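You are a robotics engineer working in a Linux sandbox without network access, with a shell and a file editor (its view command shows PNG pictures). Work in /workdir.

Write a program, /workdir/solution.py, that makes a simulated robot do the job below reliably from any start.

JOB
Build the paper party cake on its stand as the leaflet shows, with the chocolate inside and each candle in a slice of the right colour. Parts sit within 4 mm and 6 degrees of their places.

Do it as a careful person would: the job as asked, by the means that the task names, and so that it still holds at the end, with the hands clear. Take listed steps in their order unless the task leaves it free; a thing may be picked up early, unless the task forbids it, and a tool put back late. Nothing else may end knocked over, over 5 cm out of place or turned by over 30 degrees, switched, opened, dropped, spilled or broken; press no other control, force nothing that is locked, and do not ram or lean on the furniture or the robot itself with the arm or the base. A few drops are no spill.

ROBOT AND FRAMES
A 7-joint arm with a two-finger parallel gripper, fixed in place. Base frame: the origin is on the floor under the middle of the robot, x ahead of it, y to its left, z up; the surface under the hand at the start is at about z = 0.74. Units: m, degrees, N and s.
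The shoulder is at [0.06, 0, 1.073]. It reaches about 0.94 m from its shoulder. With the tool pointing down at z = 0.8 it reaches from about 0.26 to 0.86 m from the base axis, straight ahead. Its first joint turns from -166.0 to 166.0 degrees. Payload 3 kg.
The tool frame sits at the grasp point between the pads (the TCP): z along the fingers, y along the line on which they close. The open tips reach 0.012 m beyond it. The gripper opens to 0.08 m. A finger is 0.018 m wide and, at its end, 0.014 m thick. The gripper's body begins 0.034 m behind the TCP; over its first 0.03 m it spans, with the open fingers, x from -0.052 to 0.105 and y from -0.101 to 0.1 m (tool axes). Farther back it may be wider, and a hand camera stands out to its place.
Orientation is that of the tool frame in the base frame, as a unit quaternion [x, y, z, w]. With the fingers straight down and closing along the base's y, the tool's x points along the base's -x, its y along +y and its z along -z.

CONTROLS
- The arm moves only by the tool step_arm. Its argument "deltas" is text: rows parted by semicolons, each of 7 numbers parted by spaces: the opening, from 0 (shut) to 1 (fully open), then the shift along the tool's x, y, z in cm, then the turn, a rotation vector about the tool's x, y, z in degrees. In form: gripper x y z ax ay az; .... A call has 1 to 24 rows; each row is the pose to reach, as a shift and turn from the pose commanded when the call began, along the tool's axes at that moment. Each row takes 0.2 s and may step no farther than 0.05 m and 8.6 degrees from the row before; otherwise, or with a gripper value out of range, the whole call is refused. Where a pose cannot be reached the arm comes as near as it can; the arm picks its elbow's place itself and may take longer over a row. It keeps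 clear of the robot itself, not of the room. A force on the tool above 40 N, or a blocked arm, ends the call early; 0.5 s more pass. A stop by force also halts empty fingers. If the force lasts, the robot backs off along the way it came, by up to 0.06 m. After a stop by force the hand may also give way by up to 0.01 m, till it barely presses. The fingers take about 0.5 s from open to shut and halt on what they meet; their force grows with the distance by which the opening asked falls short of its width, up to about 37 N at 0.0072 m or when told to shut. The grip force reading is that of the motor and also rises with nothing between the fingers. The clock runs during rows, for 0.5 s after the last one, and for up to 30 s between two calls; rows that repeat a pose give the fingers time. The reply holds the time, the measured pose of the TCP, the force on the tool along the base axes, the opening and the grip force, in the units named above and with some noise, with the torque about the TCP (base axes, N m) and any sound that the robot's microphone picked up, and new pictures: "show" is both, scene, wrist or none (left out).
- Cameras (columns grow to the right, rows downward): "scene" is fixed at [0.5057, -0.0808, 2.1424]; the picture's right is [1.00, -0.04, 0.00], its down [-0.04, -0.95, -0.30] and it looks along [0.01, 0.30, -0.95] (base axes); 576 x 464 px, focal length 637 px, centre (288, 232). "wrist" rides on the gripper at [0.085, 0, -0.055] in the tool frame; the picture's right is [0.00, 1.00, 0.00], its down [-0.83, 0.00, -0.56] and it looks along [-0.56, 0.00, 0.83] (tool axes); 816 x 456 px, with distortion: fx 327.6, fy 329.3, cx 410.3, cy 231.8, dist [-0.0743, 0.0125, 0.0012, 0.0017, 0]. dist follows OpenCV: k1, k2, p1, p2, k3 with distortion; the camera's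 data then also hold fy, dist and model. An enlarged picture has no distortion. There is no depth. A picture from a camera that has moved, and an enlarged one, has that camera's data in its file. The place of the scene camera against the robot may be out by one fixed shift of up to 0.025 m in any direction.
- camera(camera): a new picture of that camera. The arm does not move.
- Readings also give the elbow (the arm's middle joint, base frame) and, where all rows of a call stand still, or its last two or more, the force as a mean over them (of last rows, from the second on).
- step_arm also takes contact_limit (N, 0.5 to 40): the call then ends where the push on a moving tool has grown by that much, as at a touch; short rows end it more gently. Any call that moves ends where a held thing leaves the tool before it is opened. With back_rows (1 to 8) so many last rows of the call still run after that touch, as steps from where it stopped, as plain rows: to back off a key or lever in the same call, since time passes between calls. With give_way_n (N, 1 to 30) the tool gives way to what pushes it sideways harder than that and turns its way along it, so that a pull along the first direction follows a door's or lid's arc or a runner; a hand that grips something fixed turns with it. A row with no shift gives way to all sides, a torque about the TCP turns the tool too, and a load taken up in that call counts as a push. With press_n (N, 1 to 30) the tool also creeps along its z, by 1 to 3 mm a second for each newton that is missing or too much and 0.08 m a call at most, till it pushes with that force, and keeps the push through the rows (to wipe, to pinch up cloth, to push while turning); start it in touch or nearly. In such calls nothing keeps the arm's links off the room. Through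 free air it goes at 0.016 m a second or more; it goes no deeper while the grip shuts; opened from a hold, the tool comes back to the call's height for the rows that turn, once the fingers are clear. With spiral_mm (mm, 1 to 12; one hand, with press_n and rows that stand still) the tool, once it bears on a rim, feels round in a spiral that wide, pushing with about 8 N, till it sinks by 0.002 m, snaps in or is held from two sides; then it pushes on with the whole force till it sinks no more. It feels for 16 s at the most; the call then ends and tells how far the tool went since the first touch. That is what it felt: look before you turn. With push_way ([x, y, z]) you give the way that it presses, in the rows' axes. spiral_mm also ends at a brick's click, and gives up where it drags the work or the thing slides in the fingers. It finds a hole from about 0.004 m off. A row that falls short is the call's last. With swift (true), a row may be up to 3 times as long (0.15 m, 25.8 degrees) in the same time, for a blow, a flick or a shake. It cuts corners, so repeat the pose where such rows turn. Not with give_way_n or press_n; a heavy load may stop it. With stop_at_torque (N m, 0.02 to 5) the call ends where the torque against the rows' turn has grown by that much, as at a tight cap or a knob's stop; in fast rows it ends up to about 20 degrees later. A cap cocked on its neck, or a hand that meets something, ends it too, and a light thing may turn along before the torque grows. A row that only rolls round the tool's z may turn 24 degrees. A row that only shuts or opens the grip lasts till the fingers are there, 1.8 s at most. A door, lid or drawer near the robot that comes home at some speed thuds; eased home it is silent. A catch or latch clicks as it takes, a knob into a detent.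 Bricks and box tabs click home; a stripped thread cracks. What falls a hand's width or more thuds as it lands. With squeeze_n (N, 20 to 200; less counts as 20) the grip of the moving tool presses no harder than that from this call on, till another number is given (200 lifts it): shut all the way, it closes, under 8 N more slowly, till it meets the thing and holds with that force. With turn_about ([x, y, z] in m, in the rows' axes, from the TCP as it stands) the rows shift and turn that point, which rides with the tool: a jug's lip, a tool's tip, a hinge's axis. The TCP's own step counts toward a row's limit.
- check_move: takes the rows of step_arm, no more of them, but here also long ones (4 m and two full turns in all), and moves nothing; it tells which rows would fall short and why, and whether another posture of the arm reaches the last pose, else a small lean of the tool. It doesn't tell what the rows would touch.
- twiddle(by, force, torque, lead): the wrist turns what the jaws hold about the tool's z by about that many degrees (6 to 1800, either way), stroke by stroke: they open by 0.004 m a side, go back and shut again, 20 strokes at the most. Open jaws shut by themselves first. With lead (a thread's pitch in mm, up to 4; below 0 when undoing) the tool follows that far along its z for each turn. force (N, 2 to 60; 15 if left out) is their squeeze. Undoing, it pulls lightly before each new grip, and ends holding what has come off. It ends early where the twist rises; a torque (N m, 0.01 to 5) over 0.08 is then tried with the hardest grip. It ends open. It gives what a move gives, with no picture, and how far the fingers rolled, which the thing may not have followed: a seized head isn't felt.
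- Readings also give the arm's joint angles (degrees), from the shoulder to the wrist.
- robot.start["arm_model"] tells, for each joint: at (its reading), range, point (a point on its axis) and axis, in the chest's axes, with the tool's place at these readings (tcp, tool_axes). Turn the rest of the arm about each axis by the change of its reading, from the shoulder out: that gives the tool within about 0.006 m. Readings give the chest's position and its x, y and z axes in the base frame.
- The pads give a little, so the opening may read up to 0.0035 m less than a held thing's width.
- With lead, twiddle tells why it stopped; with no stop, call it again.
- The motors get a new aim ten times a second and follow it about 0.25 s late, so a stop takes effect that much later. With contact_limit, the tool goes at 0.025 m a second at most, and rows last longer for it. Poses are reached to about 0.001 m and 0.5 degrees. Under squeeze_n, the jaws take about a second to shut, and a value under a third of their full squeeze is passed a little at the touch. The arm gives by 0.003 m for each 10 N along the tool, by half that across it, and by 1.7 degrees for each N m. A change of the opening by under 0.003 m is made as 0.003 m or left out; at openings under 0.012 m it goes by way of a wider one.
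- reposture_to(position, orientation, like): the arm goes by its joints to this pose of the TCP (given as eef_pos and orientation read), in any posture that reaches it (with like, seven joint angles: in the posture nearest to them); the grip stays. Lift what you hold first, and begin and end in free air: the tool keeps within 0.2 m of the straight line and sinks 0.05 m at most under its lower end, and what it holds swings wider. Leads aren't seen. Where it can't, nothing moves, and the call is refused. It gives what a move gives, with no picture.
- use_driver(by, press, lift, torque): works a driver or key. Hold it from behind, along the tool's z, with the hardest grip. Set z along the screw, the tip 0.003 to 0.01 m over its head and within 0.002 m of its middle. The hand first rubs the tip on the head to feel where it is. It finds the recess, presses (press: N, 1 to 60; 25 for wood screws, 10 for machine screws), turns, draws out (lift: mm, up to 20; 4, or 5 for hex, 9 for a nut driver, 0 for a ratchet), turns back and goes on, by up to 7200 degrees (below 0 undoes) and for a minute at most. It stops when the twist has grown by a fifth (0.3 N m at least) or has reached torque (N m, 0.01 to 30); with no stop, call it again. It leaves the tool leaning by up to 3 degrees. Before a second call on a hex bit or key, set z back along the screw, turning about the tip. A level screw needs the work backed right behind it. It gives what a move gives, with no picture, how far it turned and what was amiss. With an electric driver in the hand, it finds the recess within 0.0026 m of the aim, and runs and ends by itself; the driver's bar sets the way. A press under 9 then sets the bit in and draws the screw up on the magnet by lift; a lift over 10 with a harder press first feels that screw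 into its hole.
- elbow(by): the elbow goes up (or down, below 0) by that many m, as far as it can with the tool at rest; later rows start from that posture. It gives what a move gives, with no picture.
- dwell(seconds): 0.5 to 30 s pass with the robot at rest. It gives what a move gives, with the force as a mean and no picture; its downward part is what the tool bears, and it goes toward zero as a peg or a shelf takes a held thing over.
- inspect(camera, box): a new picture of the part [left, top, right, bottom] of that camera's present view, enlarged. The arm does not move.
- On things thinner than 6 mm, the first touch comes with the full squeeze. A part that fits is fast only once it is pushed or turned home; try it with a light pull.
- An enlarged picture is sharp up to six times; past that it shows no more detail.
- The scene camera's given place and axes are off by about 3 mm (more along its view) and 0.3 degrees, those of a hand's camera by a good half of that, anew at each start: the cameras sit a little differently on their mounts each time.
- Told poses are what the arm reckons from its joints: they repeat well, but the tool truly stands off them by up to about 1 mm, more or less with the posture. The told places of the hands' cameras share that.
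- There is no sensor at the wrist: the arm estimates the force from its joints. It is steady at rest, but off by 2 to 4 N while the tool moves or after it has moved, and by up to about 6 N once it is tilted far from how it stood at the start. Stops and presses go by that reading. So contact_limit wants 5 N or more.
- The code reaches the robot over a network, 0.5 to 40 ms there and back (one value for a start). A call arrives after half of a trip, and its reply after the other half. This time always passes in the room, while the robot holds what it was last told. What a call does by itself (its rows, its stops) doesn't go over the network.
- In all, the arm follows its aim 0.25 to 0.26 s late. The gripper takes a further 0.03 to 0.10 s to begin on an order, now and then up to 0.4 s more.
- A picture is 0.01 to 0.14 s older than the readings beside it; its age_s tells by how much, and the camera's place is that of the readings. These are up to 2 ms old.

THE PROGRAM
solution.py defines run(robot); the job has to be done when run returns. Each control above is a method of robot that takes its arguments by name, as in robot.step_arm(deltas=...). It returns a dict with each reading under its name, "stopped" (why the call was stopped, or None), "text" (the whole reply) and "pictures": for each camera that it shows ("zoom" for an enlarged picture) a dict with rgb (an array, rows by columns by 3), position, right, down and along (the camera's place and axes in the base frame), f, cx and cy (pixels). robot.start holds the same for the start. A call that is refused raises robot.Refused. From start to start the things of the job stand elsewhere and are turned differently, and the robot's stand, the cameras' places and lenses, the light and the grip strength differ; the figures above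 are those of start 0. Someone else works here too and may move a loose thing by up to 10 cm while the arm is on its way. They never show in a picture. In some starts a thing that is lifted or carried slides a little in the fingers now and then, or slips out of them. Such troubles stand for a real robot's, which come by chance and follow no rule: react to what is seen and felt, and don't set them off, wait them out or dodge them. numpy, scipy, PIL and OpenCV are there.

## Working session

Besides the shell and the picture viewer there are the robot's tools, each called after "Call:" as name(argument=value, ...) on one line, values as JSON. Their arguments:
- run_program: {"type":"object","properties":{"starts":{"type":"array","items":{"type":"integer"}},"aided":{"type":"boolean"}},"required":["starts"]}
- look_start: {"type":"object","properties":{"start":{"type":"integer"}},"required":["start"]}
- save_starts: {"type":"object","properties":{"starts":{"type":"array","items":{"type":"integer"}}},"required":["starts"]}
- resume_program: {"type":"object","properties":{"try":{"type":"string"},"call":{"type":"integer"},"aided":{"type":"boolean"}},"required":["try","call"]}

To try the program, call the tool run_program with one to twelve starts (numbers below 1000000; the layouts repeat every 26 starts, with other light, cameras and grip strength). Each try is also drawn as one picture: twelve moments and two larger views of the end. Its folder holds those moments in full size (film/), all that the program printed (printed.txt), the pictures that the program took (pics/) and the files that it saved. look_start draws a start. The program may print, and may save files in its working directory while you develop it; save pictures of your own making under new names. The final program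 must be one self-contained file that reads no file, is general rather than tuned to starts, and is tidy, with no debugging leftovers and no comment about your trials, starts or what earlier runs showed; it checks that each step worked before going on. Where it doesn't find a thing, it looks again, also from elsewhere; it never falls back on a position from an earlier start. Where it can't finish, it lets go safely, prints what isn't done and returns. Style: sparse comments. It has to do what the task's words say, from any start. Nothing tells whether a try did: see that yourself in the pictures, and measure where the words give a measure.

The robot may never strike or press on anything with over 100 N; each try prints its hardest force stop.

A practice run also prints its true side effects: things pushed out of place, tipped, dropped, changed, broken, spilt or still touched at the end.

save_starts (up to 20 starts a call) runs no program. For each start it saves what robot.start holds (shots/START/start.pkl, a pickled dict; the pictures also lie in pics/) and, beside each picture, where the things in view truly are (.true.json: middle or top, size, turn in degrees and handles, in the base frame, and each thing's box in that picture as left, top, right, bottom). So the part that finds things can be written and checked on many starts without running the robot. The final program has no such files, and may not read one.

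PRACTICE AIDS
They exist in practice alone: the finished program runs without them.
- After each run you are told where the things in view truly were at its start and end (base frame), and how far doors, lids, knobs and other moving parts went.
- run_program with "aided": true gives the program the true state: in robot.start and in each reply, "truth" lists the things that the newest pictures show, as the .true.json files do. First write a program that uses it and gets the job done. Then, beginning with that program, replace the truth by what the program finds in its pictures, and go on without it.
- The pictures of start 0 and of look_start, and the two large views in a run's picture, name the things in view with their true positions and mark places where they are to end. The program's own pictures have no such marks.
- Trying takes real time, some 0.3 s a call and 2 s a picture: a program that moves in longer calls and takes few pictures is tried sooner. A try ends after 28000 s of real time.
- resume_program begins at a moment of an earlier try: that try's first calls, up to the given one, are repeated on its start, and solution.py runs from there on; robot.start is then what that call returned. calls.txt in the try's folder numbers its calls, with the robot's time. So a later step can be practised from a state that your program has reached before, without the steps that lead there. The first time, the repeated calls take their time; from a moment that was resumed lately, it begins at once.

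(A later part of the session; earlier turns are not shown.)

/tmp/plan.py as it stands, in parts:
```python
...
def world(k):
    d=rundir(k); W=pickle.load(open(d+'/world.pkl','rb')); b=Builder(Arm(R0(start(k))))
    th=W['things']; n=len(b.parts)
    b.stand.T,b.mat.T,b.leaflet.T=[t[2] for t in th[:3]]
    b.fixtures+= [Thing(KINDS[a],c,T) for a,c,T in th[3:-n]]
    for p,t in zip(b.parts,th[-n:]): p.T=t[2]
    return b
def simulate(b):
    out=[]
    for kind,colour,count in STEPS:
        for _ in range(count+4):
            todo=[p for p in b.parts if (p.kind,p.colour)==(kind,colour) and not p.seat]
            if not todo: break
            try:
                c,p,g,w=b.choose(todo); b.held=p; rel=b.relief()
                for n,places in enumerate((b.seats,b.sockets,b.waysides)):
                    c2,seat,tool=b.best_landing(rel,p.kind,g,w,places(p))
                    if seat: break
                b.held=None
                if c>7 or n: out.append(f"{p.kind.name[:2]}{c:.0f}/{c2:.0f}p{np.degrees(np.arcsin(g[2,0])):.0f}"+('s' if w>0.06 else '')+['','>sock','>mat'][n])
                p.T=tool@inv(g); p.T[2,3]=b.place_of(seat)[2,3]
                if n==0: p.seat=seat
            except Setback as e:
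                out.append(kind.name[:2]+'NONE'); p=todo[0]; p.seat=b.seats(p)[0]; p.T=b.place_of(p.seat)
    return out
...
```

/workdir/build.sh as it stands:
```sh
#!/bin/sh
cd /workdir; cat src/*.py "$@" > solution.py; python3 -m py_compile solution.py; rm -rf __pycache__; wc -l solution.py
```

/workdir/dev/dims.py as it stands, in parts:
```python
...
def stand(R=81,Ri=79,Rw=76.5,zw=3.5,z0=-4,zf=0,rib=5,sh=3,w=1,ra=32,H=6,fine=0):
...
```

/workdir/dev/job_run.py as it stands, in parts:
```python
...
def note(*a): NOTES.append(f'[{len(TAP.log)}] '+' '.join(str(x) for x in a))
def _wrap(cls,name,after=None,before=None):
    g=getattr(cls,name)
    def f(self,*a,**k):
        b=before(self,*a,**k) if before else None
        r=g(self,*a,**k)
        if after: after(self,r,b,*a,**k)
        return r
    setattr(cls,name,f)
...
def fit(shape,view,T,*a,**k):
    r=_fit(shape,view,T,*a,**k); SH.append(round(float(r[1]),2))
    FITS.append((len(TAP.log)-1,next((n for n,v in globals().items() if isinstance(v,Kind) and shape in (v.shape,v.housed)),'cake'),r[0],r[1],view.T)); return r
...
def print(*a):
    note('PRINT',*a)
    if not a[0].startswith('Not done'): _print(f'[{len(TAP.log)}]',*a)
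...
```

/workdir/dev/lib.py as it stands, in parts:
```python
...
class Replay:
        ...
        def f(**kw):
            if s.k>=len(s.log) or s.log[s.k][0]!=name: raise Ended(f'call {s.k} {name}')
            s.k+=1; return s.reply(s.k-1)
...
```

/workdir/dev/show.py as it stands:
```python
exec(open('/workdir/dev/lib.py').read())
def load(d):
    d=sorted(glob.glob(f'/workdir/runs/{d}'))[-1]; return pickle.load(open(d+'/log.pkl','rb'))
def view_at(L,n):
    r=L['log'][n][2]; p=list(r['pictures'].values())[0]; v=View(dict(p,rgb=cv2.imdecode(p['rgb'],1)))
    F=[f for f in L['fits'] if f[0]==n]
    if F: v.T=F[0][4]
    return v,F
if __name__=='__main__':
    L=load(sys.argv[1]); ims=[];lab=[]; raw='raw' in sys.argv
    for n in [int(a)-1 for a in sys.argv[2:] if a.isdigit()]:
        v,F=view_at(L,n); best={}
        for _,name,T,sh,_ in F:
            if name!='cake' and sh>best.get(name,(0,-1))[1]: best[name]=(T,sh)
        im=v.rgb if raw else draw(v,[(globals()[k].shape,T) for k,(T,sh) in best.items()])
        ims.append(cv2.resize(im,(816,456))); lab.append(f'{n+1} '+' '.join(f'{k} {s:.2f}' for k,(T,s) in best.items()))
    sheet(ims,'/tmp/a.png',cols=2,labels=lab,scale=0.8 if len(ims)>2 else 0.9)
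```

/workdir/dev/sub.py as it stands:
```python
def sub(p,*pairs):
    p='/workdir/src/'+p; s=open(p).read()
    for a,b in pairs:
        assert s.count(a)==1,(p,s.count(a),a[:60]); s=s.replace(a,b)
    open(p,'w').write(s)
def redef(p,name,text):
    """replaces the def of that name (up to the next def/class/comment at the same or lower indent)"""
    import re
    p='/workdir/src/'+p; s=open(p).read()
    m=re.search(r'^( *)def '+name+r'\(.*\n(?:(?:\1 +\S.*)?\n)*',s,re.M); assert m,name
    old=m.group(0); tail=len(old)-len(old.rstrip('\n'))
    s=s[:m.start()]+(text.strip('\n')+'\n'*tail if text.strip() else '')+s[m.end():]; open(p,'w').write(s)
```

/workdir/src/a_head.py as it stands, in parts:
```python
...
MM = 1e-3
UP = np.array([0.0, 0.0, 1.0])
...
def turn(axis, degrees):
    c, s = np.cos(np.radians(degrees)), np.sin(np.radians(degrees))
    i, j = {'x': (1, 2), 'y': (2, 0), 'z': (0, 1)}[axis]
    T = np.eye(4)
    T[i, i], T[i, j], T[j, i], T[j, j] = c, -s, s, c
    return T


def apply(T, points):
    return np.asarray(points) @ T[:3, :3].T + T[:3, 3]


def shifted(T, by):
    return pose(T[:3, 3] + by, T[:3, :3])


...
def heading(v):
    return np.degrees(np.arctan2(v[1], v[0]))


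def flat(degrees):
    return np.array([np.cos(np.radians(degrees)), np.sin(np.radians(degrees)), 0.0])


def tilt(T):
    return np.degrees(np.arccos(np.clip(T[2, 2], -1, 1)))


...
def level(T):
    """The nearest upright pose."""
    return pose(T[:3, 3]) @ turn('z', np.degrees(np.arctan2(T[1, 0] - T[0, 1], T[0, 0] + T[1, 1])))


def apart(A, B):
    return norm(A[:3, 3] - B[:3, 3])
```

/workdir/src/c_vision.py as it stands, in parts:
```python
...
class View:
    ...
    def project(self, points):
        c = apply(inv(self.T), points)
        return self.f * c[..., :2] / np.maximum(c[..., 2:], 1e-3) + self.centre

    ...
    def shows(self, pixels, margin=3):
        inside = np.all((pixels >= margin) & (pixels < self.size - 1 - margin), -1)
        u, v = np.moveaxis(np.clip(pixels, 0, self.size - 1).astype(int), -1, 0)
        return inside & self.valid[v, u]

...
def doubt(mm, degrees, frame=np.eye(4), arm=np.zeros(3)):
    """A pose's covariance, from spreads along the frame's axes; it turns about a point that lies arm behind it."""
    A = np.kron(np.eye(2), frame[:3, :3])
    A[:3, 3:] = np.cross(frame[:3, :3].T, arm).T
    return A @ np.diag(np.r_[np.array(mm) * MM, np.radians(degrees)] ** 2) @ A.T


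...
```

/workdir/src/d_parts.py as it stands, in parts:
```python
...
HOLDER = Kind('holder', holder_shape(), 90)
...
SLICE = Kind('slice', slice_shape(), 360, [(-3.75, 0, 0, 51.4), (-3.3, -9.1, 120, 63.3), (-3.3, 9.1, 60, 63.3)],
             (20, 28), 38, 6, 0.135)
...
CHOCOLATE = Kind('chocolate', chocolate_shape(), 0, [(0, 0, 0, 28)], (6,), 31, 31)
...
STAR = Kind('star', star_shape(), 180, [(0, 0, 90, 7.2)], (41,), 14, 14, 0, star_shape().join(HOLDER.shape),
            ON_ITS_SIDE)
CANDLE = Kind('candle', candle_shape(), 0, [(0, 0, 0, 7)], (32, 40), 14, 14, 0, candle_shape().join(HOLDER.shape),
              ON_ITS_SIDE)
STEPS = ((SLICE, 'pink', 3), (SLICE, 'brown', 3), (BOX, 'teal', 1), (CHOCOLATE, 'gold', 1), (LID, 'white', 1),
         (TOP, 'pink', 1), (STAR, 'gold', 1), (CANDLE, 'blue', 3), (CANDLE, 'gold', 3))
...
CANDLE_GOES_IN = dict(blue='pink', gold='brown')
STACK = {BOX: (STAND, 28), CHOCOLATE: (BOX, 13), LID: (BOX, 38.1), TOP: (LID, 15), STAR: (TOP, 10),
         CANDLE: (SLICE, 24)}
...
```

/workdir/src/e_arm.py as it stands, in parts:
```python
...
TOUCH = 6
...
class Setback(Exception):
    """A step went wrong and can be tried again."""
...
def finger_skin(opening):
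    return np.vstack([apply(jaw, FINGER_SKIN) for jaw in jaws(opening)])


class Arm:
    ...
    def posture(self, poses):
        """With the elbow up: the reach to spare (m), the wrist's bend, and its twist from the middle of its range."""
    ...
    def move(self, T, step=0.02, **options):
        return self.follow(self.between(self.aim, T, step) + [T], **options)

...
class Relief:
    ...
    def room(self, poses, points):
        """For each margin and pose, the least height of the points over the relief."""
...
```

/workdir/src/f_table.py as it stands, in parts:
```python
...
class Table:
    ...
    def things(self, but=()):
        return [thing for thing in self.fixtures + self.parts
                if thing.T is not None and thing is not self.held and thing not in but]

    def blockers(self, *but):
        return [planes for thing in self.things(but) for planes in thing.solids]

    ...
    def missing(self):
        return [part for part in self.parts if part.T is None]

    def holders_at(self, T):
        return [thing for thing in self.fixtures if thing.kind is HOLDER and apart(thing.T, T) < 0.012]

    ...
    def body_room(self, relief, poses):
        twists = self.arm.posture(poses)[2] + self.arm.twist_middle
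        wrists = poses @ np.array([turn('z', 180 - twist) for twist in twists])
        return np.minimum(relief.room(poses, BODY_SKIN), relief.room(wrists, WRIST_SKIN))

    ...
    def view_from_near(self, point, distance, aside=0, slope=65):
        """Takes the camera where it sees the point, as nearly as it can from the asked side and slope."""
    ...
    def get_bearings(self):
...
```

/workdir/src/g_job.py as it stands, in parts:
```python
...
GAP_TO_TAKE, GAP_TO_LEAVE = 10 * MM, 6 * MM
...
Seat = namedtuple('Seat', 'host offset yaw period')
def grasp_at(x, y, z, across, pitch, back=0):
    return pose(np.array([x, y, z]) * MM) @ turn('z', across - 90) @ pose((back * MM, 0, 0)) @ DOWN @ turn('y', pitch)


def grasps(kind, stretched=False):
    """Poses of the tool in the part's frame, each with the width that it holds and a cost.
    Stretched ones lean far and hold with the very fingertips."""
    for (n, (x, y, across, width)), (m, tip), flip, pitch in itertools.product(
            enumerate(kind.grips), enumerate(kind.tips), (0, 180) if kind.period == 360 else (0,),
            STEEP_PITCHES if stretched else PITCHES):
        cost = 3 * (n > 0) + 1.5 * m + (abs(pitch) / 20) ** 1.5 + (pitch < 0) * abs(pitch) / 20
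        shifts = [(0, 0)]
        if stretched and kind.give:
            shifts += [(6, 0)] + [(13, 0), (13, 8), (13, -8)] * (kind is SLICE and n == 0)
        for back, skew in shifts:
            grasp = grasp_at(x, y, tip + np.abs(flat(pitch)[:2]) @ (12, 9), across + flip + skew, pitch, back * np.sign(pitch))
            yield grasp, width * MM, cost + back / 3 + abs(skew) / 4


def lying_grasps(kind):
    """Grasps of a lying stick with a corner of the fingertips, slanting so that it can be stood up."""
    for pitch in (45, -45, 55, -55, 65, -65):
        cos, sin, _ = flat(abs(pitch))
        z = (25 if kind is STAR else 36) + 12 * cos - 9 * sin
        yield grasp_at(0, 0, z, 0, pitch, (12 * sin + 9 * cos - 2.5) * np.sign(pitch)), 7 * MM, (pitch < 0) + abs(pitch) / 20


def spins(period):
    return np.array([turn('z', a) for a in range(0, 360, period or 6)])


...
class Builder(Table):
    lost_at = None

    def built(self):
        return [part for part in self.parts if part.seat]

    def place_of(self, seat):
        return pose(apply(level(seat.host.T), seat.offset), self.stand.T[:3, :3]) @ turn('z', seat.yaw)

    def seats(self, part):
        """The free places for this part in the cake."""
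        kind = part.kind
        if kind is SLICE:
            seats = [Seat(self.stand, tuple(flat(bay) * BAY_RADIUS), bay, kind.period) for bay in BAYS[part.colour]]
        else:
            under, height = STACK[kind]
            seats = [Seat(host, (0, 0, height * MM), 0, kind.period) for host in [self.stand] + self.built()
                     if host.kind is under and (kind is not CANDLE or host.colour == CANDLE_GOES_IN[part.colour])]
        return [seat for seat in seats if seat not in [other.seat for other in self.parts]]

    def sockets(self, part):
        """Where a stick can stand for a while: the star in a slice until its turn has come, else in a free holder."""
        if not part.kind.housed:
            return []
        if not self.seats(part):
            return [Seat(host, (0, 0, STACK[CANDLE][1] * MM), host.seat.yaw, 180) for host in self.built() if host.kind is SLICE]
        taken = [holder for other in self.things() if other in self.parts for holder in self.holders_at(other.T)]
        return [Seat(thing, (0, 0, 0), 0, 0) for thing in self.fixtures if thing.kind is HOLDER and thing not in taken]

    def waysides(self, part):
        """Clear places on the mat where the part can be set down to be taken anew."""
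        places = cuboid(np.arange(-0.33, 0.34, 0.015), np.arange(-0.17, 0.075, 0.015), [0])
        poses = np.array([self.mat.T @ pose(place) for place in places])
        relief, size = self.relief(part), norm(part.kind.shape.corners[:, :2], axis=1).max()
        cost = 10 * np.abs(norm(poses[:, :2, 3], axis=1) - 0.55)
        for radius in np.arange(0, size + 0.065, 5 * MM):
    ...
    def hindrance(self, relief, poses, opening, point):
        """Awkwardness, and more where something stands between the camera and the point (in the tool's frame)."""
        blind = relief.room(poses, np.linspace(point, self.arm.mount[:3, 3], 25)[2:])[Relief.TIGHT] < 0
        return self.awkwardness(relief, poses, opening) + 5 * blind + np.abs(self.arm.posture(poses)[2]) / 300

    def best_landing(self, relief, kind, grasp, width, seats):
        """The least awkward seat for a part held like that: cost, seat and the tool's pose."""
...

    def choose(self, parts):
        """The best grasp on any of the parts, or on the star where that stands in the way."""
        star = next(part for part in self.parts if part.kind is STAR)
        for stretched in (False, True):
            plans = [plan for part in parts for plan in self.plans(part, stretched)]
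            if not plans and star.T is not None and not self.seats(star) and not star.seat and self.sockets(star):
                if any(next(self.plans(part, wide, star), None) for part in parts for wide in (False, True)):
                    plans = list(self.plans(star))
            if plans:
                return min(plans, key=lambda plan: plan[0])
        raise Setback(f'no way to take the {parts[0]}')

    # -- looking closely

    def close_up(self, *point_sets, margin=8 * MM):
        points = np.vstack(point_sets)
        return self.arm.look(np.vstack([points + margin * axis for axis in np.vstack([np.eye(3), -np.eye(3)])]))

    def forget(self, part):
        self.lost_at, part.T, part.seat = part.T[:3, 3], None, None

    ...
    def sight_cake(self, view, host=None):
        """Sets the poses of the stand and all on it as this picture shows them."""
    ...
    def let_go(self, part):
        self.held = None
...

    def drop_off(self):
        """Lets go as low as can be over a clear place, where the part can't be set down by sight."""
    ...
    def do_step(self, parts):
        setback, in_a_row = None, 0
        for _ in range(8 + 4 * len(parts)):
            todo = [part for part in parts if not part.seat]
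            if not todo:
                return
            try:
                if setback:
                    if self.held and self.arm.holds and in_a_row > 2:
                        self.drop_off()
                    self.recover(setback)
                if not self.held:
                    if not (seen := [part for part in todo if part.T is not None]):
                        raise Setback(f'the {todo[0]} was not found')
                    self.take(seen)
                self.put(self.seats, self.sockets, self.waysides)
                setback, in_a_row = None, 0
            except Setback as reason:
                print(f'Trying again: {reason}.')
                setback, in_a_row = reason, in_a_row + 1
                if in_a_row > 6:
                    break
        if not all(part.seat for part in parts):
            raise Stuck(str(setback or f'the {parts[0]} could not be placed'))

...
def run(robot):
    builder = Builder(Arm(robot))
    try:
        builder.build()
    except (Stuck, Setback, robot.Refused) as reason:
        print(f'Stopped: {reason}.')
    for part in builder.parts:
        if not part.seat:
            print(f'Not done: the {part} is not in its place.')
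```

View /tmp/a.png

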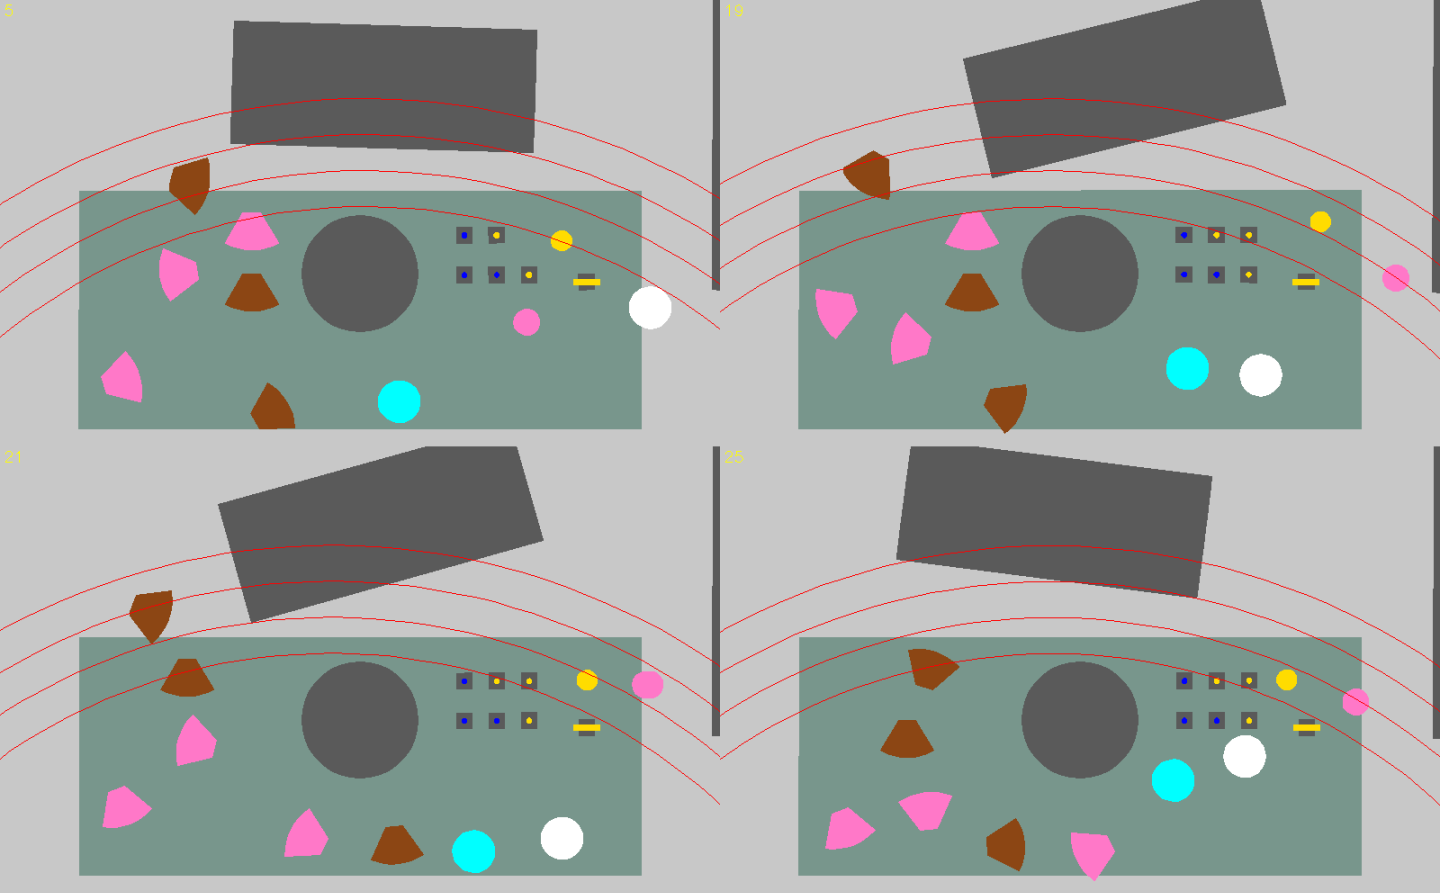

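```bash
cd /workdir && export OMP_NUM_THREADS=1 && cat > /tmp/e1.py <<'EOF'
exec(open('/workdir/dev/sub.py').read())
redef('g_job.py','sockets','''
    def sockets(self, part):
        """Where a stick can stand for a while: before its turn in a slice that isn't its own, else in a free holder."""
        if not part.kind.housed:
            return []
        if part in self.due:
            seats = [Seat(thing, (0, 0, 0), 0, 0) for thing in self.fixtures if thing.kind is HOLDER]
        else:
            seats = [Seat(host, (0, 0, STACK[CANDLE][1] * MM), host.seat.yaw, part.kind.period) for host in self.built()
                     if host.kind is SLICE and (part.kind is STAR or host.colour != CANDLE_GOES_IN[part.colour])]
        return [seat for seat in seats if not self.stick_at(self.place_of(seat))]

    def stick_at(self, T):
        return any(thing.kind.housed and apart(thing.T, T) < 0.012 for thing in self.things())
''')
redef('g_job.py','plans','''
    def plans(self, part, stretched=False, without=()):
        """The ways to take the part; one that serves for a seat costs less than one that needs a stop."""
        relief, kind = self.relief(part, *without), part.kind
        lying = kind.housed and tilt(part.T) > 45
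        seats = self.seats(part) or self.sockets(part)
        for grasp, width, cost in lying_grasps(kind) if lying else grasps(kind, stretched):
            turned = spins(kind.period) @ grasp
            cost += self.hindrance(relief, part.T @ turned, width + GAP_TO_TAKE, apply(inv(grasp), UP * kind.height / 2))
            if np.isfinite(cost.min()):
                landing = self.best_landing(relief, kind, grasp, width, seats)[0]
                yield cost.min() + min(landing, 30), part, turned[cost.argmin()], width
''')
redef('g_job.py','choose','''
    def choose(self, parts):
        """The best grasp on any of the parts, or else on a stick that stands in the way."""
        for stretched in (False, True):
            if plans := [plan for part in parts for plan in self.plans(part, stretched)]:
                return min(plans, key=lambda plan: plan[0])
        sticks = [thing for thing in self.things(self.due) if thing.kind.housed and self.holders_at(thing.T)]
        for count, part in itertools.product((1, 2, 3), parts * (parts[0] in self.due)):
            for group in itertools.combinations(sorted(sticks, key=lambda stick: apart(stick.T, part.T))[:4], count):
                if all(map(self.sockets, group)) and any(any(self.plans(part, wide, group)) for wide in (False, True)):
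                    return self.choose(group)
        raise Setback(f'no way to take the {parts[0]}')
''')
sub('g_job.py',('''    lost_at = None
''','''    lost_at = None
    due = ()  # the parts of the present step
'''),
('''        return [seat for seat in seats if seat not in [other.seat for other in self.parts]]''',
'''        return [seat for seat in seats if part in self.due and seat not in [other.seat for other in self.parts]
                and not (kind is CANDLE and self.stick_at(self.place_of(seat)))]'''),
("[(6, 0)] + [(13, 0), (13, 8), (13, -8)] * (kind is SLICE and n == 0)","[(6, 0)] + [(13, 0), (13, 8), (13, -8), (18, 0)] * (kind is SLICE and n == 0)"),
)
EOF
python3 /tmp/e1.py
sed -i 's/            todo=\[p for p in b.parts if (p.kind,p.colour)==(kind,colour) and not p.seat\]/            b.due=[p for p in b.parts if (p.kind,p.colour)==(kind,colour)]; todo=[p for p in b.due if not p.seat and p.T is not None]/' /tmp/plan.py
python3 /tmp/plan.py 5 19 21 25 15 23
```

```text
5 sl24/10p-50 ch7/0p20 4s
19 sl47/0p50s>mat ch8/0p30 4s
21 slNONE st0/0p0>sock to9/0p50 6s
25 ca1/0p10>sock ch12/0p-10 ca1/0p10>sock ca0/0p0>sock ca0/0p0>sock ca0/0p0>sock ca0/0p0>sock ca12/6p-10 5s
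15 sl36/0p-20s>mat ch11/0p20 4s
23 sl13/5p20 4s
```

```bash
cd /workdir && export OMP_NUM_THREADS=1 && cat > /tmp/t21.py <<'EOF'
exec(open('/tmp/plan.py').read().split("if __name__")[0])
for k in (21,19,5):
    b=world(k); part=max([p for p in b.parts if p.kind is SLICE and p.colour=='brown'],key=lambda p:norm(p.T[:2,3]))
    relief=b.relief(*[p for p in b.parts if p.kind is SLICE and (p.colour=='pink' or p is part or 1)]); res=[]
    for n,(x,y,across,width) in enumerate(SLICE.grips):
      for flip,pitch,tip,back,skew in itertools.product((0,180),range(-80,81,10),(12,20,28),(0,6,13,18),(0,8,-8)):
            if n and (back>6 or skew): continue
            g=grasp_at(x,y,tip+np.abs(flat(pitch)[:2])@(12,9),across+flip+skew,pitch,back*np.sign(pitch))
            P=(part.T@g)[None]
            sp,be,tw=b.arm.posture(P)
            if sp[0]<-0.012: continue
            why=('b' if be[0]<=12 else '')+('t' if b.arm.twist_span-abs(tw[0])<=16 else '')+('F' if relief.room(P,finger_skin(width*MM+.01))[0,0]<.8*MM else '')+('B' if b.body_room(relief,P)[1,0]<3*MM else '')
            res.append((round(sp[0]/MM,1),n,flip,pitch,tip,back,skew,round(be[0]),why))
    print(k); res.sort(reverse=True)
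    for r in [r for r in res if not r[-1]][:8]: print('  ok',*r)
    for r in res[:4]: print('  any',*r)
EOF
python3 /tmp/t21.py
```

```text
21
  ok 3.8 0 0 60 28 18 8 31 
  ok 3.4 0 0 70 28 18 8 31 
  ok 2.9 0 0 60 20 18 8 31 
  ok 2.0 0 0 60 12 18 8 31 
  ok 0.8 0 0 60 28 13 8 32 
  ok 0.5 0 0 50 28 18 8 37 
  ok 0.0 0 0 50 20 18 8 38 
  ok -0.2 0 0 70 28 13 8 32 
  any 5.6 0 180 -80 28 18 8 35 tB
  any 5.6 0 0 80 28 18 8 35 B
  any 4.6 0 180 -80 20 18 8 35 tB
  any 4.6 0 0 80 20 18 8 35 B
19
  ok 6.1 0 180 60 28 18 -8 38 
  ok 5.3 0 180 70 28 13 -8 39 
  ok 4.5 1 180 -50 28 6 0 23 
  ok 4.5 1 0 50 28 6 0 23 
  ok 3.9 1 0 50 20 6 0 22 
  ok 3.3 0 180 60 28 13 -8 39 
  ok 3.2 1 0 50 12 6 0 22 
  ok 2.7 0 180 60 20 13 -8 39 
  any 9.9 0 180 80 28 18 -8 43 B
  any 9.9 0 0 -80 28 18 -8 43 B
  any 9.0 0 180 80 20 18 -8 43 B
  any 9.0 0 0 -80 20 18 -8 43 B
5
  ok 24.8 0 180 -50 28 18 8 24 
  ok 24.8 0 0 50 28 18 8 24 
  ok 24.7 0 180 -50 20 18 8 24 
  ok 24.7 0 0 50 20 18 8 24 
  ok 24.6 0 0 50 12 18 8 23 
  ok 23.6 0 0 80 28 18 0 32 
  ok 21.7 0 0 80 28 18 8 23 
  ok 21.2 0 0 60 28 18 0 27 
  any 24.8 0 180 -50 28 18 8 24 
  any 24.8 0 0 50 28 18 8 24 
  any 24.7 0 180 -50 20 18 8 24 
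  any 24.7 0 0 50 20 18 8 24 
```

```bash
cd /workdir && export OMP_NUM_THREADS=1 && grep -n "18, 0" src/g_job.py && cat > /tmp/e2.py <<'EOF'
exec(open('/workdir/dev/sub.py').read())
sub('g_job.py',
("[(6, 0)] + [(13, 0), (13, 8), (13, -8), (18, 0)] * (kind is SLICE and n == 0)","[(6, 0)] + list(itertools.product((13, 17), (0, 8, -8))) * (kind is SLICE and n == 0)"),
('''        """Where a stick can stand for a while: before its turn in a slice that isn't its own, else in a free holder."""
        if not part.kind.housed:
            return []
        if part in self.due:
''','''        """Where a stick can stand for a while: out of the way in a slice that isn't its own, later in a holder."""
        if not part.kind.housed:
            return []
        if self.due[0].kind.housed:
'''),
('''        """The best grasp on any of the parts, or else on a stick that stands in the way."""
''','''        """The best grasp on any of the parts, or else on a stick that stands in the way."""
        if parts[0] in self.due and not self.seats(parts[0]):
            parts = [thing for thing in self.things(self.due) if thing.kind is CANDLE and not thing.seat
                     and not self.holders_at(thing.T)] or parts
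'''))
EOF
python3 /tmp/e2.py; python3 /tmp/plan.py $(seq 0 25)
```

```text
25:            shifts += [(6, 0)] + [(13, 0), (13, 8), (13, -8), (18, 0)] * (kind is SLICE and n == 0)
320:            self.view_from_near(part.T[:3, 3], 0.18, 0, 85)
0 4s
1 4s
2 4s
3 4s
4 sl11/3p-30s sl34/0p10s>mat 4s
5 sl24/10p-50 ch7/0p20 4s
6 4s
7 4s
8 4s
9 4s
10 4s
11 sl7/5p20 st1/0p10>sock to9/0p40 4s
12 sl9/2p-30s 4s
13 4s
14 4s
15 sl36/0p-20s>mat ch11/0p20 4s
16 st1/0p10>sock 4s
17 4s
18 4s
19 sl47/0p50s>mat ch8/0p30 4s
20 4s
21 sl50/0p60>mat st0/0p0>sock to9/0p50 4s
22 sl36/0p-20s>mat 4s
23 sl13/5p20 4s
24 4s
25 ca1/0p10>sock ch12/0p-10 ca4/0p10>sock 4s
```

```bash
cd /workdir && export OMP_NUM_THREADS=1 && cat > /tmp/e3.py <<'EOF'
exec(open('/workdir/dev/sub.py').read())
sub('g_job.py',
('''        setback, in_a_row = None, 0
        for _ in range(8 + 4 * len(parts)):''','''        self.due, setback, in_a_row = parts, None, 0
        for _ in range(10 + 4 * len(parts)):'''))
redef('g_job.py','build','''
    def review(self):
        """Looks the cake over from several sides; returns the parts that no picture bears out."""
        unseen = [part for part in self.built() if part.kind is not CHOCOLATE]
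        for aside in (0, 100, -100, 50, -50):
            if unseen and self.view_from_near(self.stand.T[:3, 3] + UP * 0.05, 0.24, aside, 50):
                view = self.close_up(*[part.corners for part in self.built()])
                self.sight_cake(view)
                unseen = [part for part in unseen if fit(part.kind.shape, view, part.T, doubt((1, 1, 0.5), (1.5, 1.5, 2)),
                                                         self.blockers(part))[1] < 0.45]
        return unseen

    def build(self):
        self.get_bearings()
        for _ in range(2):
            for kind, colour, _ in STEPS:
                self.do_step([part for part in self.parts if (part.kind, part.colour) == (kind, colour)])
            for part in self.review():
                self.forget(part)
            if not self.missing():
                return

    def give_up(self):
        self.arm.calls = 0
        try:
            if self.held:
                self.drop_off()
        except (Setback, self.arm.robot.Refused):
            self.arm.move(shifted(self.arm.pose, -UP * 0.2), contact_limit=TOUCH)
            self.let_go(self.held)
''')
sub('g_job.py',("""        print(f'Stopped: {reason}.')
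""","""        print(f'Stopped: {reason}.')
        builder.give_up()
"""))
EOF
python3 /tmp/e3.py
cat >> dev/job_run.py <<'EOF'
_wrap(Builder,'review',lambda s,r,b: note('REVIEW',[str(p) for p in r],SH[:]),lambda s:SH.clear())
EOF
./build.sh dev/job_run.py
```

```text
1551 solution.py
```

Call:
run_program(starts=[25,21,19,5])

```text
start 25: the program ran to its end; ended at 865 s after 707 calls; force stops 0; side effects: none; picture: runs/028_start25/film.png
truly, at the start (base frame, m): cake slice box middle [0.346, 0.535, 0.768], turned 142.0 degrees; paper candle middle [0.728, 0.41, 0.782], turned -45.0 degrees; cake slice box middle [0.399, 0.625, 0.768], turned -45.0 degrees; paper candle middle [0.76, 0.378, 0.782], turned -45.0 degrees; cake slice box middle [0.251, 0.597, 0.768], turned -25.0 degrees; paper candle middle [0.721, 0.339, 0.782], turned -45.0 degrees; cake slice box middle [0.391, 0.423, 0.768], turned 49.0 degrees; paper candle middle [0.792, 0.346, 0.782], turned -45.0 degrees; cake slice box middle [0.471, 0.33, 0.768], turned -109.0 degrees; paper candle middle [0.689, 0.371, 0.782], turned -45.0 degrees; cake slice box middle [0.489, 0.67, 0.768], turned 117.0 degrees; paper candle middle [0.753, 0.308, 0.782], turned -45.0 degrees; round tier box middle [0.619, 0.322, 0.771], turned 51.0 degrees; foil-wrapped chocolate middle [0.829, 0.31, 0.758], turned 147.0 degrees; round tier lid middle [0.713, 0.276, 0.761], turned -123.0 degrees; small top tier middle [0.875, 0.221, 0.761], turned -95.0 degrees
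truly, at the end (base frame, m): cake slice box middle [0.636, 0.461, 0.804], turned 75.0 degrees; paper candle middle [0.574, 0.527, 0.842], turned 130.0 degrees; cake slice box middle [0.538, 0.487, 0.804], turned -105.0 degrees; paper candle middle [0.76, 0.378, 0.782], turned -45.0 degrees; cake slice box middle [0.575, 0.523, 0.804], turned -165.0 degrees; paper candle middle [0.64, 0.461, 0.842], turned -29.0 degrees; cake slice box middle [0.623, 0.51, 0.804], turned 135.0 degrees; paper candle middle [0.721, 0.339, 0.782], turned 163.0 degrees; cake slice box middle [0.551, 0.436, 0.804], turned -45.0 degrees; paper candle middle [0.435, 0.386, 0.753], turned 46.0 degrees; cake slice box middle [0.6, 0.424, 0.804], turned 15.0 degrees; paper candle middle [0.753, 0.308, 0.782], turned -45.0 degrees; round tier box middle [0.586, 0.471, 0.835], turned 70.0 degrees; round tier lid middle [0.587, 0.471, 0.863], turned 139.0 degrees; small top tier middle [0.587, 0.471, 0.878], turned -13.0 degrees; star topper middle [0.587, 0.471, 0.909], turned -41.0 degrees
[406] Trying again: the blue candle has turned in the fingers.
[702] Trying again: the blue candle did not go home.
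[702] Stopped: the blue candle did not go home.
calls 707 cpu 52 clock 864.8

start 21: the program ran to its end; ended at 900 s after 722 calls; force stops 0; side effects: none; picture: runs/028_start21/film.png
truly, at the start (base frame, m): cake slice box middle [0.403, 0.611, 0.768], turned -151.0 degrees; paper candle middle [0.728, 0.41, 0.782], turned -45.0 degrees; cake slice box middle [0.486, 0.785, 0.763], turned 22.0 degrees; paper candle middle [0.76, 0.378, 0.782], turned -45.0 degrees; cake slice box middle [0.269, 0.621, 0.768], turned -25.0 degrees; paper candle middle [0.721, 0.339, 0.782], turned -45.0 degrees; cake slice box middle [0.499, 0.315, 0.768], turned -39.0 degrees; paper candle middle [0.792, 0.346, 0.782], turned -45.0 degrees; cake slice box middle [0.42, 0.409, 0.768], turned -162.0 degrees; paper candle middle [0.689, 0.371, 0.782], turned -45.0 degrees; cake slice box middle [0.459, 0.685, 0.768], turned -45.0 degrees; paper candle middle [0.753, 0.308, 0.782], turned -45.0 degrees; round tier box middle [0.57, 0.233, 0.771], turned -9.0 degrees; foil-wrapped chocolate middle [0.849, 0.29, 0.758], turned -45.0 degrees; round tier lid middle [0.67, 0.159, 0.761], turned 116.0 degrees; small top tier middle [0.905, 0.226, 0.758], turned -55.0 degrees
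truly, at the end (base frame, m): cake slice box middle [0.636, 0.461, 0.804], turned 75.0 degrees; paper candle middle [0.639, 0.46, 0.842], turned 129.0 degrees; cake slice box middle [0.623, 0.51, 0.804], turned 135.0 degrees; paper candle middle [0.76, 0.378, 0.782], turned -45.0 degrees; cake slice box middle [0.551, 0.437, 0.804], turned -45.0 degrees; paper candle middle [0.573, 0.527, 0.842], turned -163.0 degrees; cake slice box middle [0.6, 0.426, 0.804], turned 15.0 degrees; paper candle middle [0.792, 0.346, 0.782], turned -45.0 degrees; cake slice box middle [0.574, 0.523, 0.804], turned -166.0 degrees; paper candle middle [0.549, 0.434, 0.842], turned -169.0 degrees; cake slice box middle [0.537, 0.487, 0.804], turned -105.0 degrees; paper candle middle [0.753, 0.308, 0.782], turned -45.0 degrees; round tier box middle [0.585, 0.472, 0.835], turned 5.0 degrees; round tier lid middle [0.586, 0.473, 0.863], turned 149.0 degrees; small top tier middle [0.586, 0.473, 0.878], turned -118.0 degrees; star topper middle [0.586, 0.473, 0.909], turned -41.0 degrees
[463] Trying again: the blue candle has turned in the fingers.
[722] Stopped: the blue candle could not be placed.
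calls 722 cpu 54 clock 899.5

start 19: the program ran to its end; ended at 885 s after 761 calls; force stops 0; side effects: none; picture: runs/028_start19/film.png
truly, at the start (base frame, m): cake slice box middle [0.522, 0.621, 0.768], turned -45.0 degrees; paper candle middle [0.728, 0.41, 0.782], turned -45.0 degrees; cake slice box middle [0.48, 0.775, 0.764], turned -75.0 degrees; paper candle middle [0.76, 0.378, 0.782], turned -45.0 degrees; cake slice box middle [0.312, 0.677, 0.768], turned -114.0 degrees; paper candle middle [0.721, 0.339, 0.782], turned -45.0 degrees; cake slice box middle [0.462, 0.561, 0.768], turned -45.0 degrees; paper candle middle [0.792, 0.346, 0.782], turned -45.0 degrees; cake slice box middle [0.354, 0.574, 0.768], turned -148.0 degrees; paper candle middle [0.689, 0.371, 0.782], turned -45.0 degrees; cake slice box middle [0.384, 0.419, 0.768], turned 22.0 degrees; paper candle middle [0.753, 0.308, 0.782], turned -45.0 degrees; round tier box middle [0.6, 0.275, 0.771], turned 156.0 degrees; foil-wrapped chocolate middle [0.872, 0.288, 0.758], turned 115.0 degrees; round tier lid middle [0.666, 0.197, 0.761], turned 65.0 degrees; small top tier middle [0.893, 0.16, 0.752], turned 43.0 degrees
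truly, at the end (base frame, m): cake slice box middle [0.574, 0.523, 0.804], turned -166.0 degrees; cake slice box middle [0.6, 0.423, 0.804], turned 14.0 degrees; cake slice box middle [0.551, 0.438, 0.804], turned -45.0 degrees; cake slice box middle [0.538, 0.487, 0.804], turned -105.0 degrees; paper candle middle [0.792, 0.346, 0.782], turned -45.0 degrees; cake slice box middle [0.637, 0.459, 0.804], turned 74.0 degrees; paper candle middle [0.64, 0.458, 0.842], turned -29.0 degrees; cake slice box middle [0.623, 0.509, 0.804], turned 134.0 degrees; paper candle middle [0.753, 0.308, 0.782], turned -45.0 degrees; round tier box middle [0.59, 0.472, 0.835], turned 153.0 degrees; round tier lid middle [0.589, 0.472, 0.863], turned 74.0 degrees; small top tier middle [0.589, 0.472, 0.878], turned 113.0 degrees; star topper middle [0.587, 0.473, 0.91], turned -55.0 degrees; cake stand middle [0.587, 0.474, 0.77], turned -45.0 degrees; cake project board middle [0.552, 0.438, 0.751], turned -45.0 degrees; cake leaflet middle [0.828, 0.634, 0.873], turned -31.0 degrees
[234] Trying again: the gold chocolate is not where it was.
[592] Trying again: the blue candle did not go home.
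[761] Stopped: the blue candle could not be placed.
calls 761 cpu 55 clock 884.6

start 5: the program ran to its end; ended at 899 s after 763 calls; force stops 0; side effects: none; picture: runs/028_start5/film.png
truly, at the start (base frame, m): cake slice box middle [0.487, 0.657, 0.768], turned -45.0 degrees; paper candle middle [0.693, 0.445, 0.782], turned -45.0 degrees; cake slice box middle [0.329, 0.461, 0.768], turned 76.0 degrees; paper candle middle [0.725, 0.414, 0.782], turned -45.0 degrees; cake slice box middle [0.212, 0.639, 0.768], turned 62.0 degrees; paper candle middle [0.686, 0.375, 0.782], turned -45.0 degrees; cake slice box middle [0.427, 0.597, 0.768], turned -45.0 degrees; paper candle middle [0.757, 0.382, 0.782], turned -45.0 degrees; cake slice box middle [0.374, 0.688, 0.768], turned -127.0 degrees; paper candle middle [0.654, 0.407, 0.782], turned -45.0 degrees; cake slice box middle [0.472, 0.763, 0.767], turned 31.0 degrees; paper candle middle [0.718, 0.343, 0.782], turned -45.0 degrees; round tier box middle [0.465, 0.344, 0.771], turned -165.0 degrees; foil-wrapped chocolate middle [0.781, 0.343, 0.758], turned -175.0 degrees; round tier lid middle [0.805, 0.191, 0.758], turned 81.0 degrees; small top tier middle [0.669, 0.298, 0.761], turned -67.0 degrees
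truly, at the end (base frame, m): cake slice box middle [0.539, 0.556, 0.804], turned -165.0 degrees; paper candle middle [0.603, 0.495, 0.842], turned -136.0 degrees; cake slice box middle [0.564, 0.459, 0.804], turned 15.0 degrees; paper candle middle [0.725, 0.414, 0.782], turned -45.0 degrees; cake slice box middle [0.599, 0.496, 0.804], turned 75.0 degrees; paper candle middle [0.538, 0.56, 0.842], turned 11.0 degrees; cake slice box middle [0.503, 0.522, 0.804], turned -105.0 degrees; paper candle middle [0.757, 0.382, 0.782], turned -45.0 degrees; cake slice box middle [0.516, 0.472, 0.804], turned -44.0 degrees; paper candle middle [0.513, 0.469, 0.842], turned -6.0 degrees; cake slice box middle [0.588, 0.546, 0.804], turned 135.0 degrees; paper candle middle [0.718, 0.343, 0.782], turned -45.0 degrees; round tier box middle [0.55, 0.507, 0.835], turned -140.0 degrees; round tier lid middle [0.551, 0.507, 0.863], turned 167.0 degrees; small top tier middle [0.55, 0.507, 0.878], turned -23.0 degrees; star topper middle [0.55, 0.507, 0.909], turned -34.0 degrees
[45] Trying again: the pink slice is not where it was.
[189] Trying again: the brown slice is not where it was put.
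[243] Trying again: the gold chocolate has to be taken another way.
[247] Trying again: the gold chocolate has to be taken another way.
[562] Trying again: the blue candle did not go home.
[752] Trying again: the blue candle did not go home.
[763] Stopped: the blue candle could not be placed.
calls 763 cpu 63 clock 898.9
```

```bash
cd /workdir && for k in 19 5; do echo == $k; awk '/CHOOSE gold star/{p=1} /CHOOSE blue/{if(p)exit} p' runs/028_start$k/notes.txt; done; echo; grep -h "SITS gold star" runs/02[4-8]*/notes.txt; for d in runs/02[4-7]*; do echo $d $(ls $d); done | head -3
```

```text
== 19
[313] CHOOSE gold star cost 0.5 pitch 0 w 7 tip 41.0 r 0.84
[316]  sight [ 1.  -0.8  0.7] [ 0.2  0.6 -0.4] [0.88]
[318] step 6 stop: None F [-1.1  0.3 -0.7] z 0.8030 open 17.4 
[319]  sight [ 0.3  0.1 -0.1] [ 0.2  0.2 -0.1] [0.8]
[323]  held [ 0.5 -0.2 -1.2] [ 0.1 -0.8  0.1] [0.81, 0.79] open 7.2/26.4
[323]  cake [-0.1 -0.8  0.8] [ 0.   0.  -0.2] [ 0.1 -0.6  0.7] [-0.   0.  -0.2] [0.76, 0.77]
[324] step 8 stop: None F [-1.5 -0.6 -0.7] z 0.9485 open 7.2 
[325]  held [ 0.6 -0.1 -0.5] [ 0.  0. -0.] [0.84, 0.84] open 7.2/26.3
[325]  cake [-0.1  0.3 -0.1] [ 0.   0.  -0.1] [-0.1  0.3 -0.2] [ 0.   0.  -0.1] [0.76, 0.78]
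[326] step 8 stop: None F [-1.7 -0.2 -0.7] z 0.9477 open 7.2 
[327]  held [ 0.1  0.  -0.2] [-0.  -0.4 -0.1] [0.84, 0.85] open 7.2/26.0
[327]  cake [ 0.3 -0.2  0. ] [0. 0. 0.] [ 0.3 -0.2 -0. ] [0. 0. 0.] [0.76, 0.78]
[328] step 8 stop: None F [ 1.3  0.6 -0.7] z 0.9477 open 7.2 
[329]  held [-0.   0.1 -0.1] [-0.   0.1 -0.1] [0.85, 0.85] open 7.2/26.1
[329]  cake [-0.1  0.1  0.1] [ 0.   0.  -0.1] [-0.1  0.2  0.1] [ 0.   0.  -0.1] [0.76, 0.76]
[330] step 6 stop: in row 6: F [-0.4  0.4  1.2] z 0.9283 open 7.2 
[331]  held [0.6 0.1 0.5] [-0.1  1.5 -0.2] [0.92, 0.88] open 7.2/26.1
[331]  cake [0.2 0.2 0.1] [0.  0.  0.1]  [0.62]
[331]  left 0.3
[334]  cake [ 0.  -0.1  0.2] [0. 0. 0.]  [0.77]
[334]  SITS gold star True [ 0.5 -0.1 -0. ] tilt 0.0 yaw 0.3 [0.87, 0.86]
== 5
[318] CHOOSE gold star cost 0.4 pitch 0 w 7 tip 41.0 r 0.82
[321]  sight [ 0.4 -0.3  0.6] [ 0.2  0.5 -0.2] [0.89]
[323] step 6 stop: None F [-0.6 -1.3  0.6] z 0.8029 open 17.3 
[324]  sight [ 0.3 -0.1 -0. ] [ 0.2  0.2 -0.3] [0.81]
[328]  held [-0.4 -0.2 -0.6] [ 0.  -1.4 -0.4] [0.81, 0.81] open 7.3/23.8
[328]  cake [0.  0.2 0.6] [0.  0.  0.1] [-0.   0.3  0.7] [0.1 0.  0.1] [0.77, 0.76]
[329] step 8 stop: None F [-0.8  0.2  0.5] z 0.9486 open 7.3 
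[330]  held [ 0.7 -0.  -0.6] [ 0.   0.2 -0.2] [0.83, 0.82] open 7.3/23.8
[330]  cake [-0.1 -0.  -0.1] [ 0.  0. -0.] [-0.1 -0.  -0.1] [ 0.1 -0.  -0. ] [0.76, 0.76]
[331] step 6 stop: in row 6: F [-0.7 -0.6  1.7] z 0.9288 open 7.3 
[332]  held [0.5 0.1 0.6] [-0.1  1.  -0.1] [0.91, 0.87] open 7.3/24.3
[332]  cake [0.3 0.2 0. ] [0. 0. 0.]  [0.62]
[332]  left 0.0
[335]  cake [ 0.1 -0.1  0.2] [ 0.  0. -0.]  [0.75]
[335]  SITS gold star True [ 0.5  0.2 -0. ] tilt 0.0 yaw 0.5 [0.85, 0.86]

[329]  SITS gold star True [ 0.6 -0.2 -0. ] tilt 0.0 yaw 0.6 [0.89, 0.91]
[275]  SITS gold star True [ 0.2  0.1 -0. ] tilt 0.1 yaw 0.6 [0.86, 0.88]
[292]  SITS gold star True [ 0.7  0.  -0. ] tilt 0.0 yaw 0.4 [0.88, 0.93]
[334]  SITS gold star True [ 0.5 -0.1 -0. ] tilt 0.0 yaw 0.3 [0.87, 0.86]
[320]  SITS gold star True [ 0.9  0.3 -0. ] tilt 0.0 yaw 0.1 [0.89, 0.91]
[296]  SITS gold star True [ 1.5  0.  -0. ] tilt 0.0 yaw 0.0 [0.91, 0.93]
[335]  SITS gold star True [ 0.5  0.2 -0. ] tilt 0.0 yaw 0.5 [0.85, 0.86]
runs/024_start7 calls.txt film film.png log.pkl pics printed.txt solution.py
runs/025_start17 calls.txt film film.png log.pkl notes.txt pics printed.txt solution.py world.pkl
runs/025_start21 calls.txt film film.png log.pkl notes.txt pics printed.txt solution.py world.pkl
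```

```bash
cd /workdir && for a in "25 395 407" "21 452 464" "19 580 593" "5 550 563"; do set -- $a; echo == $1; awk -v a=$2 -v b=$3 '{n=substr($1,2)+0} n>=a&&n<=b' runs/028_start$1/notes.txt; done
```

```text
== 25
[395]  cake [-0.8 -0.4  0. ] [ 0.   0.  -0.4]  [0.41]
[395] CHOOSE blue candle cost 2.2 pitch -10 w 7 tip 32.0 r 0.70
[399]  sight [ 0.2 -0.2  0. ] [ 0.  -0.1  0. ] [0.9]
[401] step 6 stop: None F [ 0.3 -1.3 -1.9] z 0.8550 open 17.2 
[402]  sight [ 0.   0.5 -0.6] [-0.1 -0.  -0. ] [0.94]
[406]  held [-1.1 -0.3  0.2] [ 0.2 -1.  -0.1] [0.85, 0.85] open 6.9/26.6
[406]  cake [ 0.1 -0.3 -0.1] [0.  0.  0.1] [ 0.2 -0.6 -0. ] [ 0.1 -0.1  0.2] [0.76, 0.9]
[406] PRINT Trying again: the blue candle has turned in the fingers.
== 21
[454]  sight [0.3 0.  0.3] [ 0. -0.  0.] [0.92]
[456] step 6 stop: None F [0.5 0.  1. ] z 0.8543 open 16.7 
[457]  sight [-0.   0.2 -0.4] [-0.1  0.  -0. ] [0.94]
[458] step 6 stop: None F [0.2 0.  0.9] z 0.8541 open 16.7 
[459]  sight [-0.1  0.2 -0.2] [-0.1  0.  -0. ] [0.95]
[463]  held [-1.   0.2 -0. ] [-0.1 -1.5  0.1] [0.84, 0.84] open 7.0/30.9
[463]  cake [ 0.2 -0.7  0.2] [0.  0.  0.7] [ 0.5 -1.3  0.3] [ 0.  -0.1  0.7] [0.72, 0.92]
[463] PRINT Trying again: the blue candle has turned in the fingers.
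== 19
[580] step 6 stop: None F [0.1 0.3 0.1] z 0.8542 open 17.1 
[581]  sight [-0.7  1.2 -0.1] [-0.1 -0.1 -0. ] [0.92]
[582] step 6 stop: None F [-0.3  1.4  0.3] z 0.8542 open 17.1 
[583]  sight [ 0.1  0.4 -0.2] [-0.1 -0.1  0. ] [0.94]
[587]  held [ 0.5  0.2 -0.2] [-0.   1.4  0. ] [0.85, 0.85] open 6.9/29.7
[587]  cake [ 0.1 -0.5  0. ] [0.  0.  0.2] [ 0.1 -0.6  0.1] [ 0.1 -0.2  0.4] [0.54, 0.67]
[588] step 8 stop: None F [ 0.1  1.  -1.3] z 0.8756 open 6.9 
[589]  held [ 0.3  0.  -0.1] [-0.   0.8  0.1] [0.83, 0.84] open 6.9/29.3
[589]  cake [0.1 0.1 0.2] [ 0.  0. -0.] [ 0.2 -0.   0.1] [ 0.1 -0.   0. ] [0.58, 0.73]
[590] step 6 stop: in row 4: F [-2.   1.5 -0.3] z 0.8670 open 6.9 
[591]  held [-1.1  0.2  0.5] [-0.1 -1.6  0.2] [0.94, 0.94] open 6.9/30.0
[591]  cake [ 0.3  0.1 -0.2] [0. 0. 0.]  [0.63]
[591]  left 11.8
[592] PRINT Trying again: the blue candle did not go home.
== 5
[550] step 6 stop: None F [-0.6 -0.5  1.6] z 0.8533 open 17.0 
[551]  sight [ 0.2  0.7 -0.2] [-0.1 -0.  -0. ] [0.96]
[555]  held [-0.3  0.1  0.2] [ 0.2  0.1 -0.2] [0.84, 0.84] open 7.0/27.8
[555]  cake [ 0.1  0.6 -0.1] [0. 0. 0.] [ 0.2  0.8 -0.2] [-0.1  0.   0.5] [0.46, 0.77]
[556] step 8 stop: None F [-0.1  0.8  0.6] z 0.8755 open 6.7 
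[557]  held [-0.   0.   0.1] [ 0.   0.1 -0. ] [0.83, 0.83] open 6.7/27.2
[557]  cake [ 0.1 -0.3  0.1] [ 0.   0.  -0.1] [ 0.1 -0.1 -0.2] [-0.1  0.   0. ] [0.48, 0.76]
[558] step 8 stop: None F [-0.4 -0.1  1.7] z 0.8744 open 6.7 
[559]  held [-0.4  0.1  0.1] [-0.1 -0.5  0. ] [0.77, '..', 0.77] open 6.7/27.9
[559]  cake [-0.1 -0.2 -0.2] [ 0.   0.  -0.1] [-0.1 -0.  -0.3] [-0.  0. -0.] [0.48, 0.76]
[560] step 6 stop: in row 4: F [-0.1 -0.4  2.9] z 0.8670 open 6.7 
[561]  held [ 1.4  0.1 -0.3] [-0.1  1.1  0.1] [0.89, 0.88] open 6.7/27.6
[561]  cake [-0.3 -0.2  0.1] [0.  0.  0.2]  [0.43]
[561]  left 12.4
[562] PRINT Trying again: the blue candle did not go home.
```

```bash
cd /workdir && export OMP_NUM_THREADS=1 && cat > /tmp/star.py <<'EOF'
exec(open('/workdir/dev/show.py').read().split("if __name__")[0])
for d in sys.argv[1:]:
    L=load(d); n0,_,T0,_,_=[f for f in L['fits'] if f[1]=='STAR'][-1]; T0=level(T0); T=T0; print(d,n0); out=[]
    W=pickle.load(open(sorted(glob.glob(f'/workdir/runs/{d}'))[-1]+'/world.pkl','rb'))
    for n in sorted({f[0] for f in L['fits'] if f[0]>=n0}):
        v,F=view_at(L,n); px=v.project(apply(T,STAR.shape.corners))
        if v.shows(px).mean()<0.9: continue
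        best=max((fit(STAR.shape,v,T@turn('z',a),doubt((1.5,1.5,1),(3,3,6)),reaches=(2,1.2,.7,.5)) for a in (-8,0,8)),key=lambda r:r[1])
        if best[1]>0.6:
            T=best[0]; out.append('%d@%.0fs:%.0f/%.0f'%(n+1,L['log'][n][2].get('clock',0),heading(level(inv(T0)@T)[:2,0]),tilt(T)))
    print(*out)
EOF
python3 /tmp/star.py 028_start19 028_start5 028_start21 028_start25
```

```text
028_start19 333
334@0s:0/0
028_start5 334
335@0s:0/1
028_start21 319
320@0s:-0/0
028_start25 295
296@0s:0/0
```

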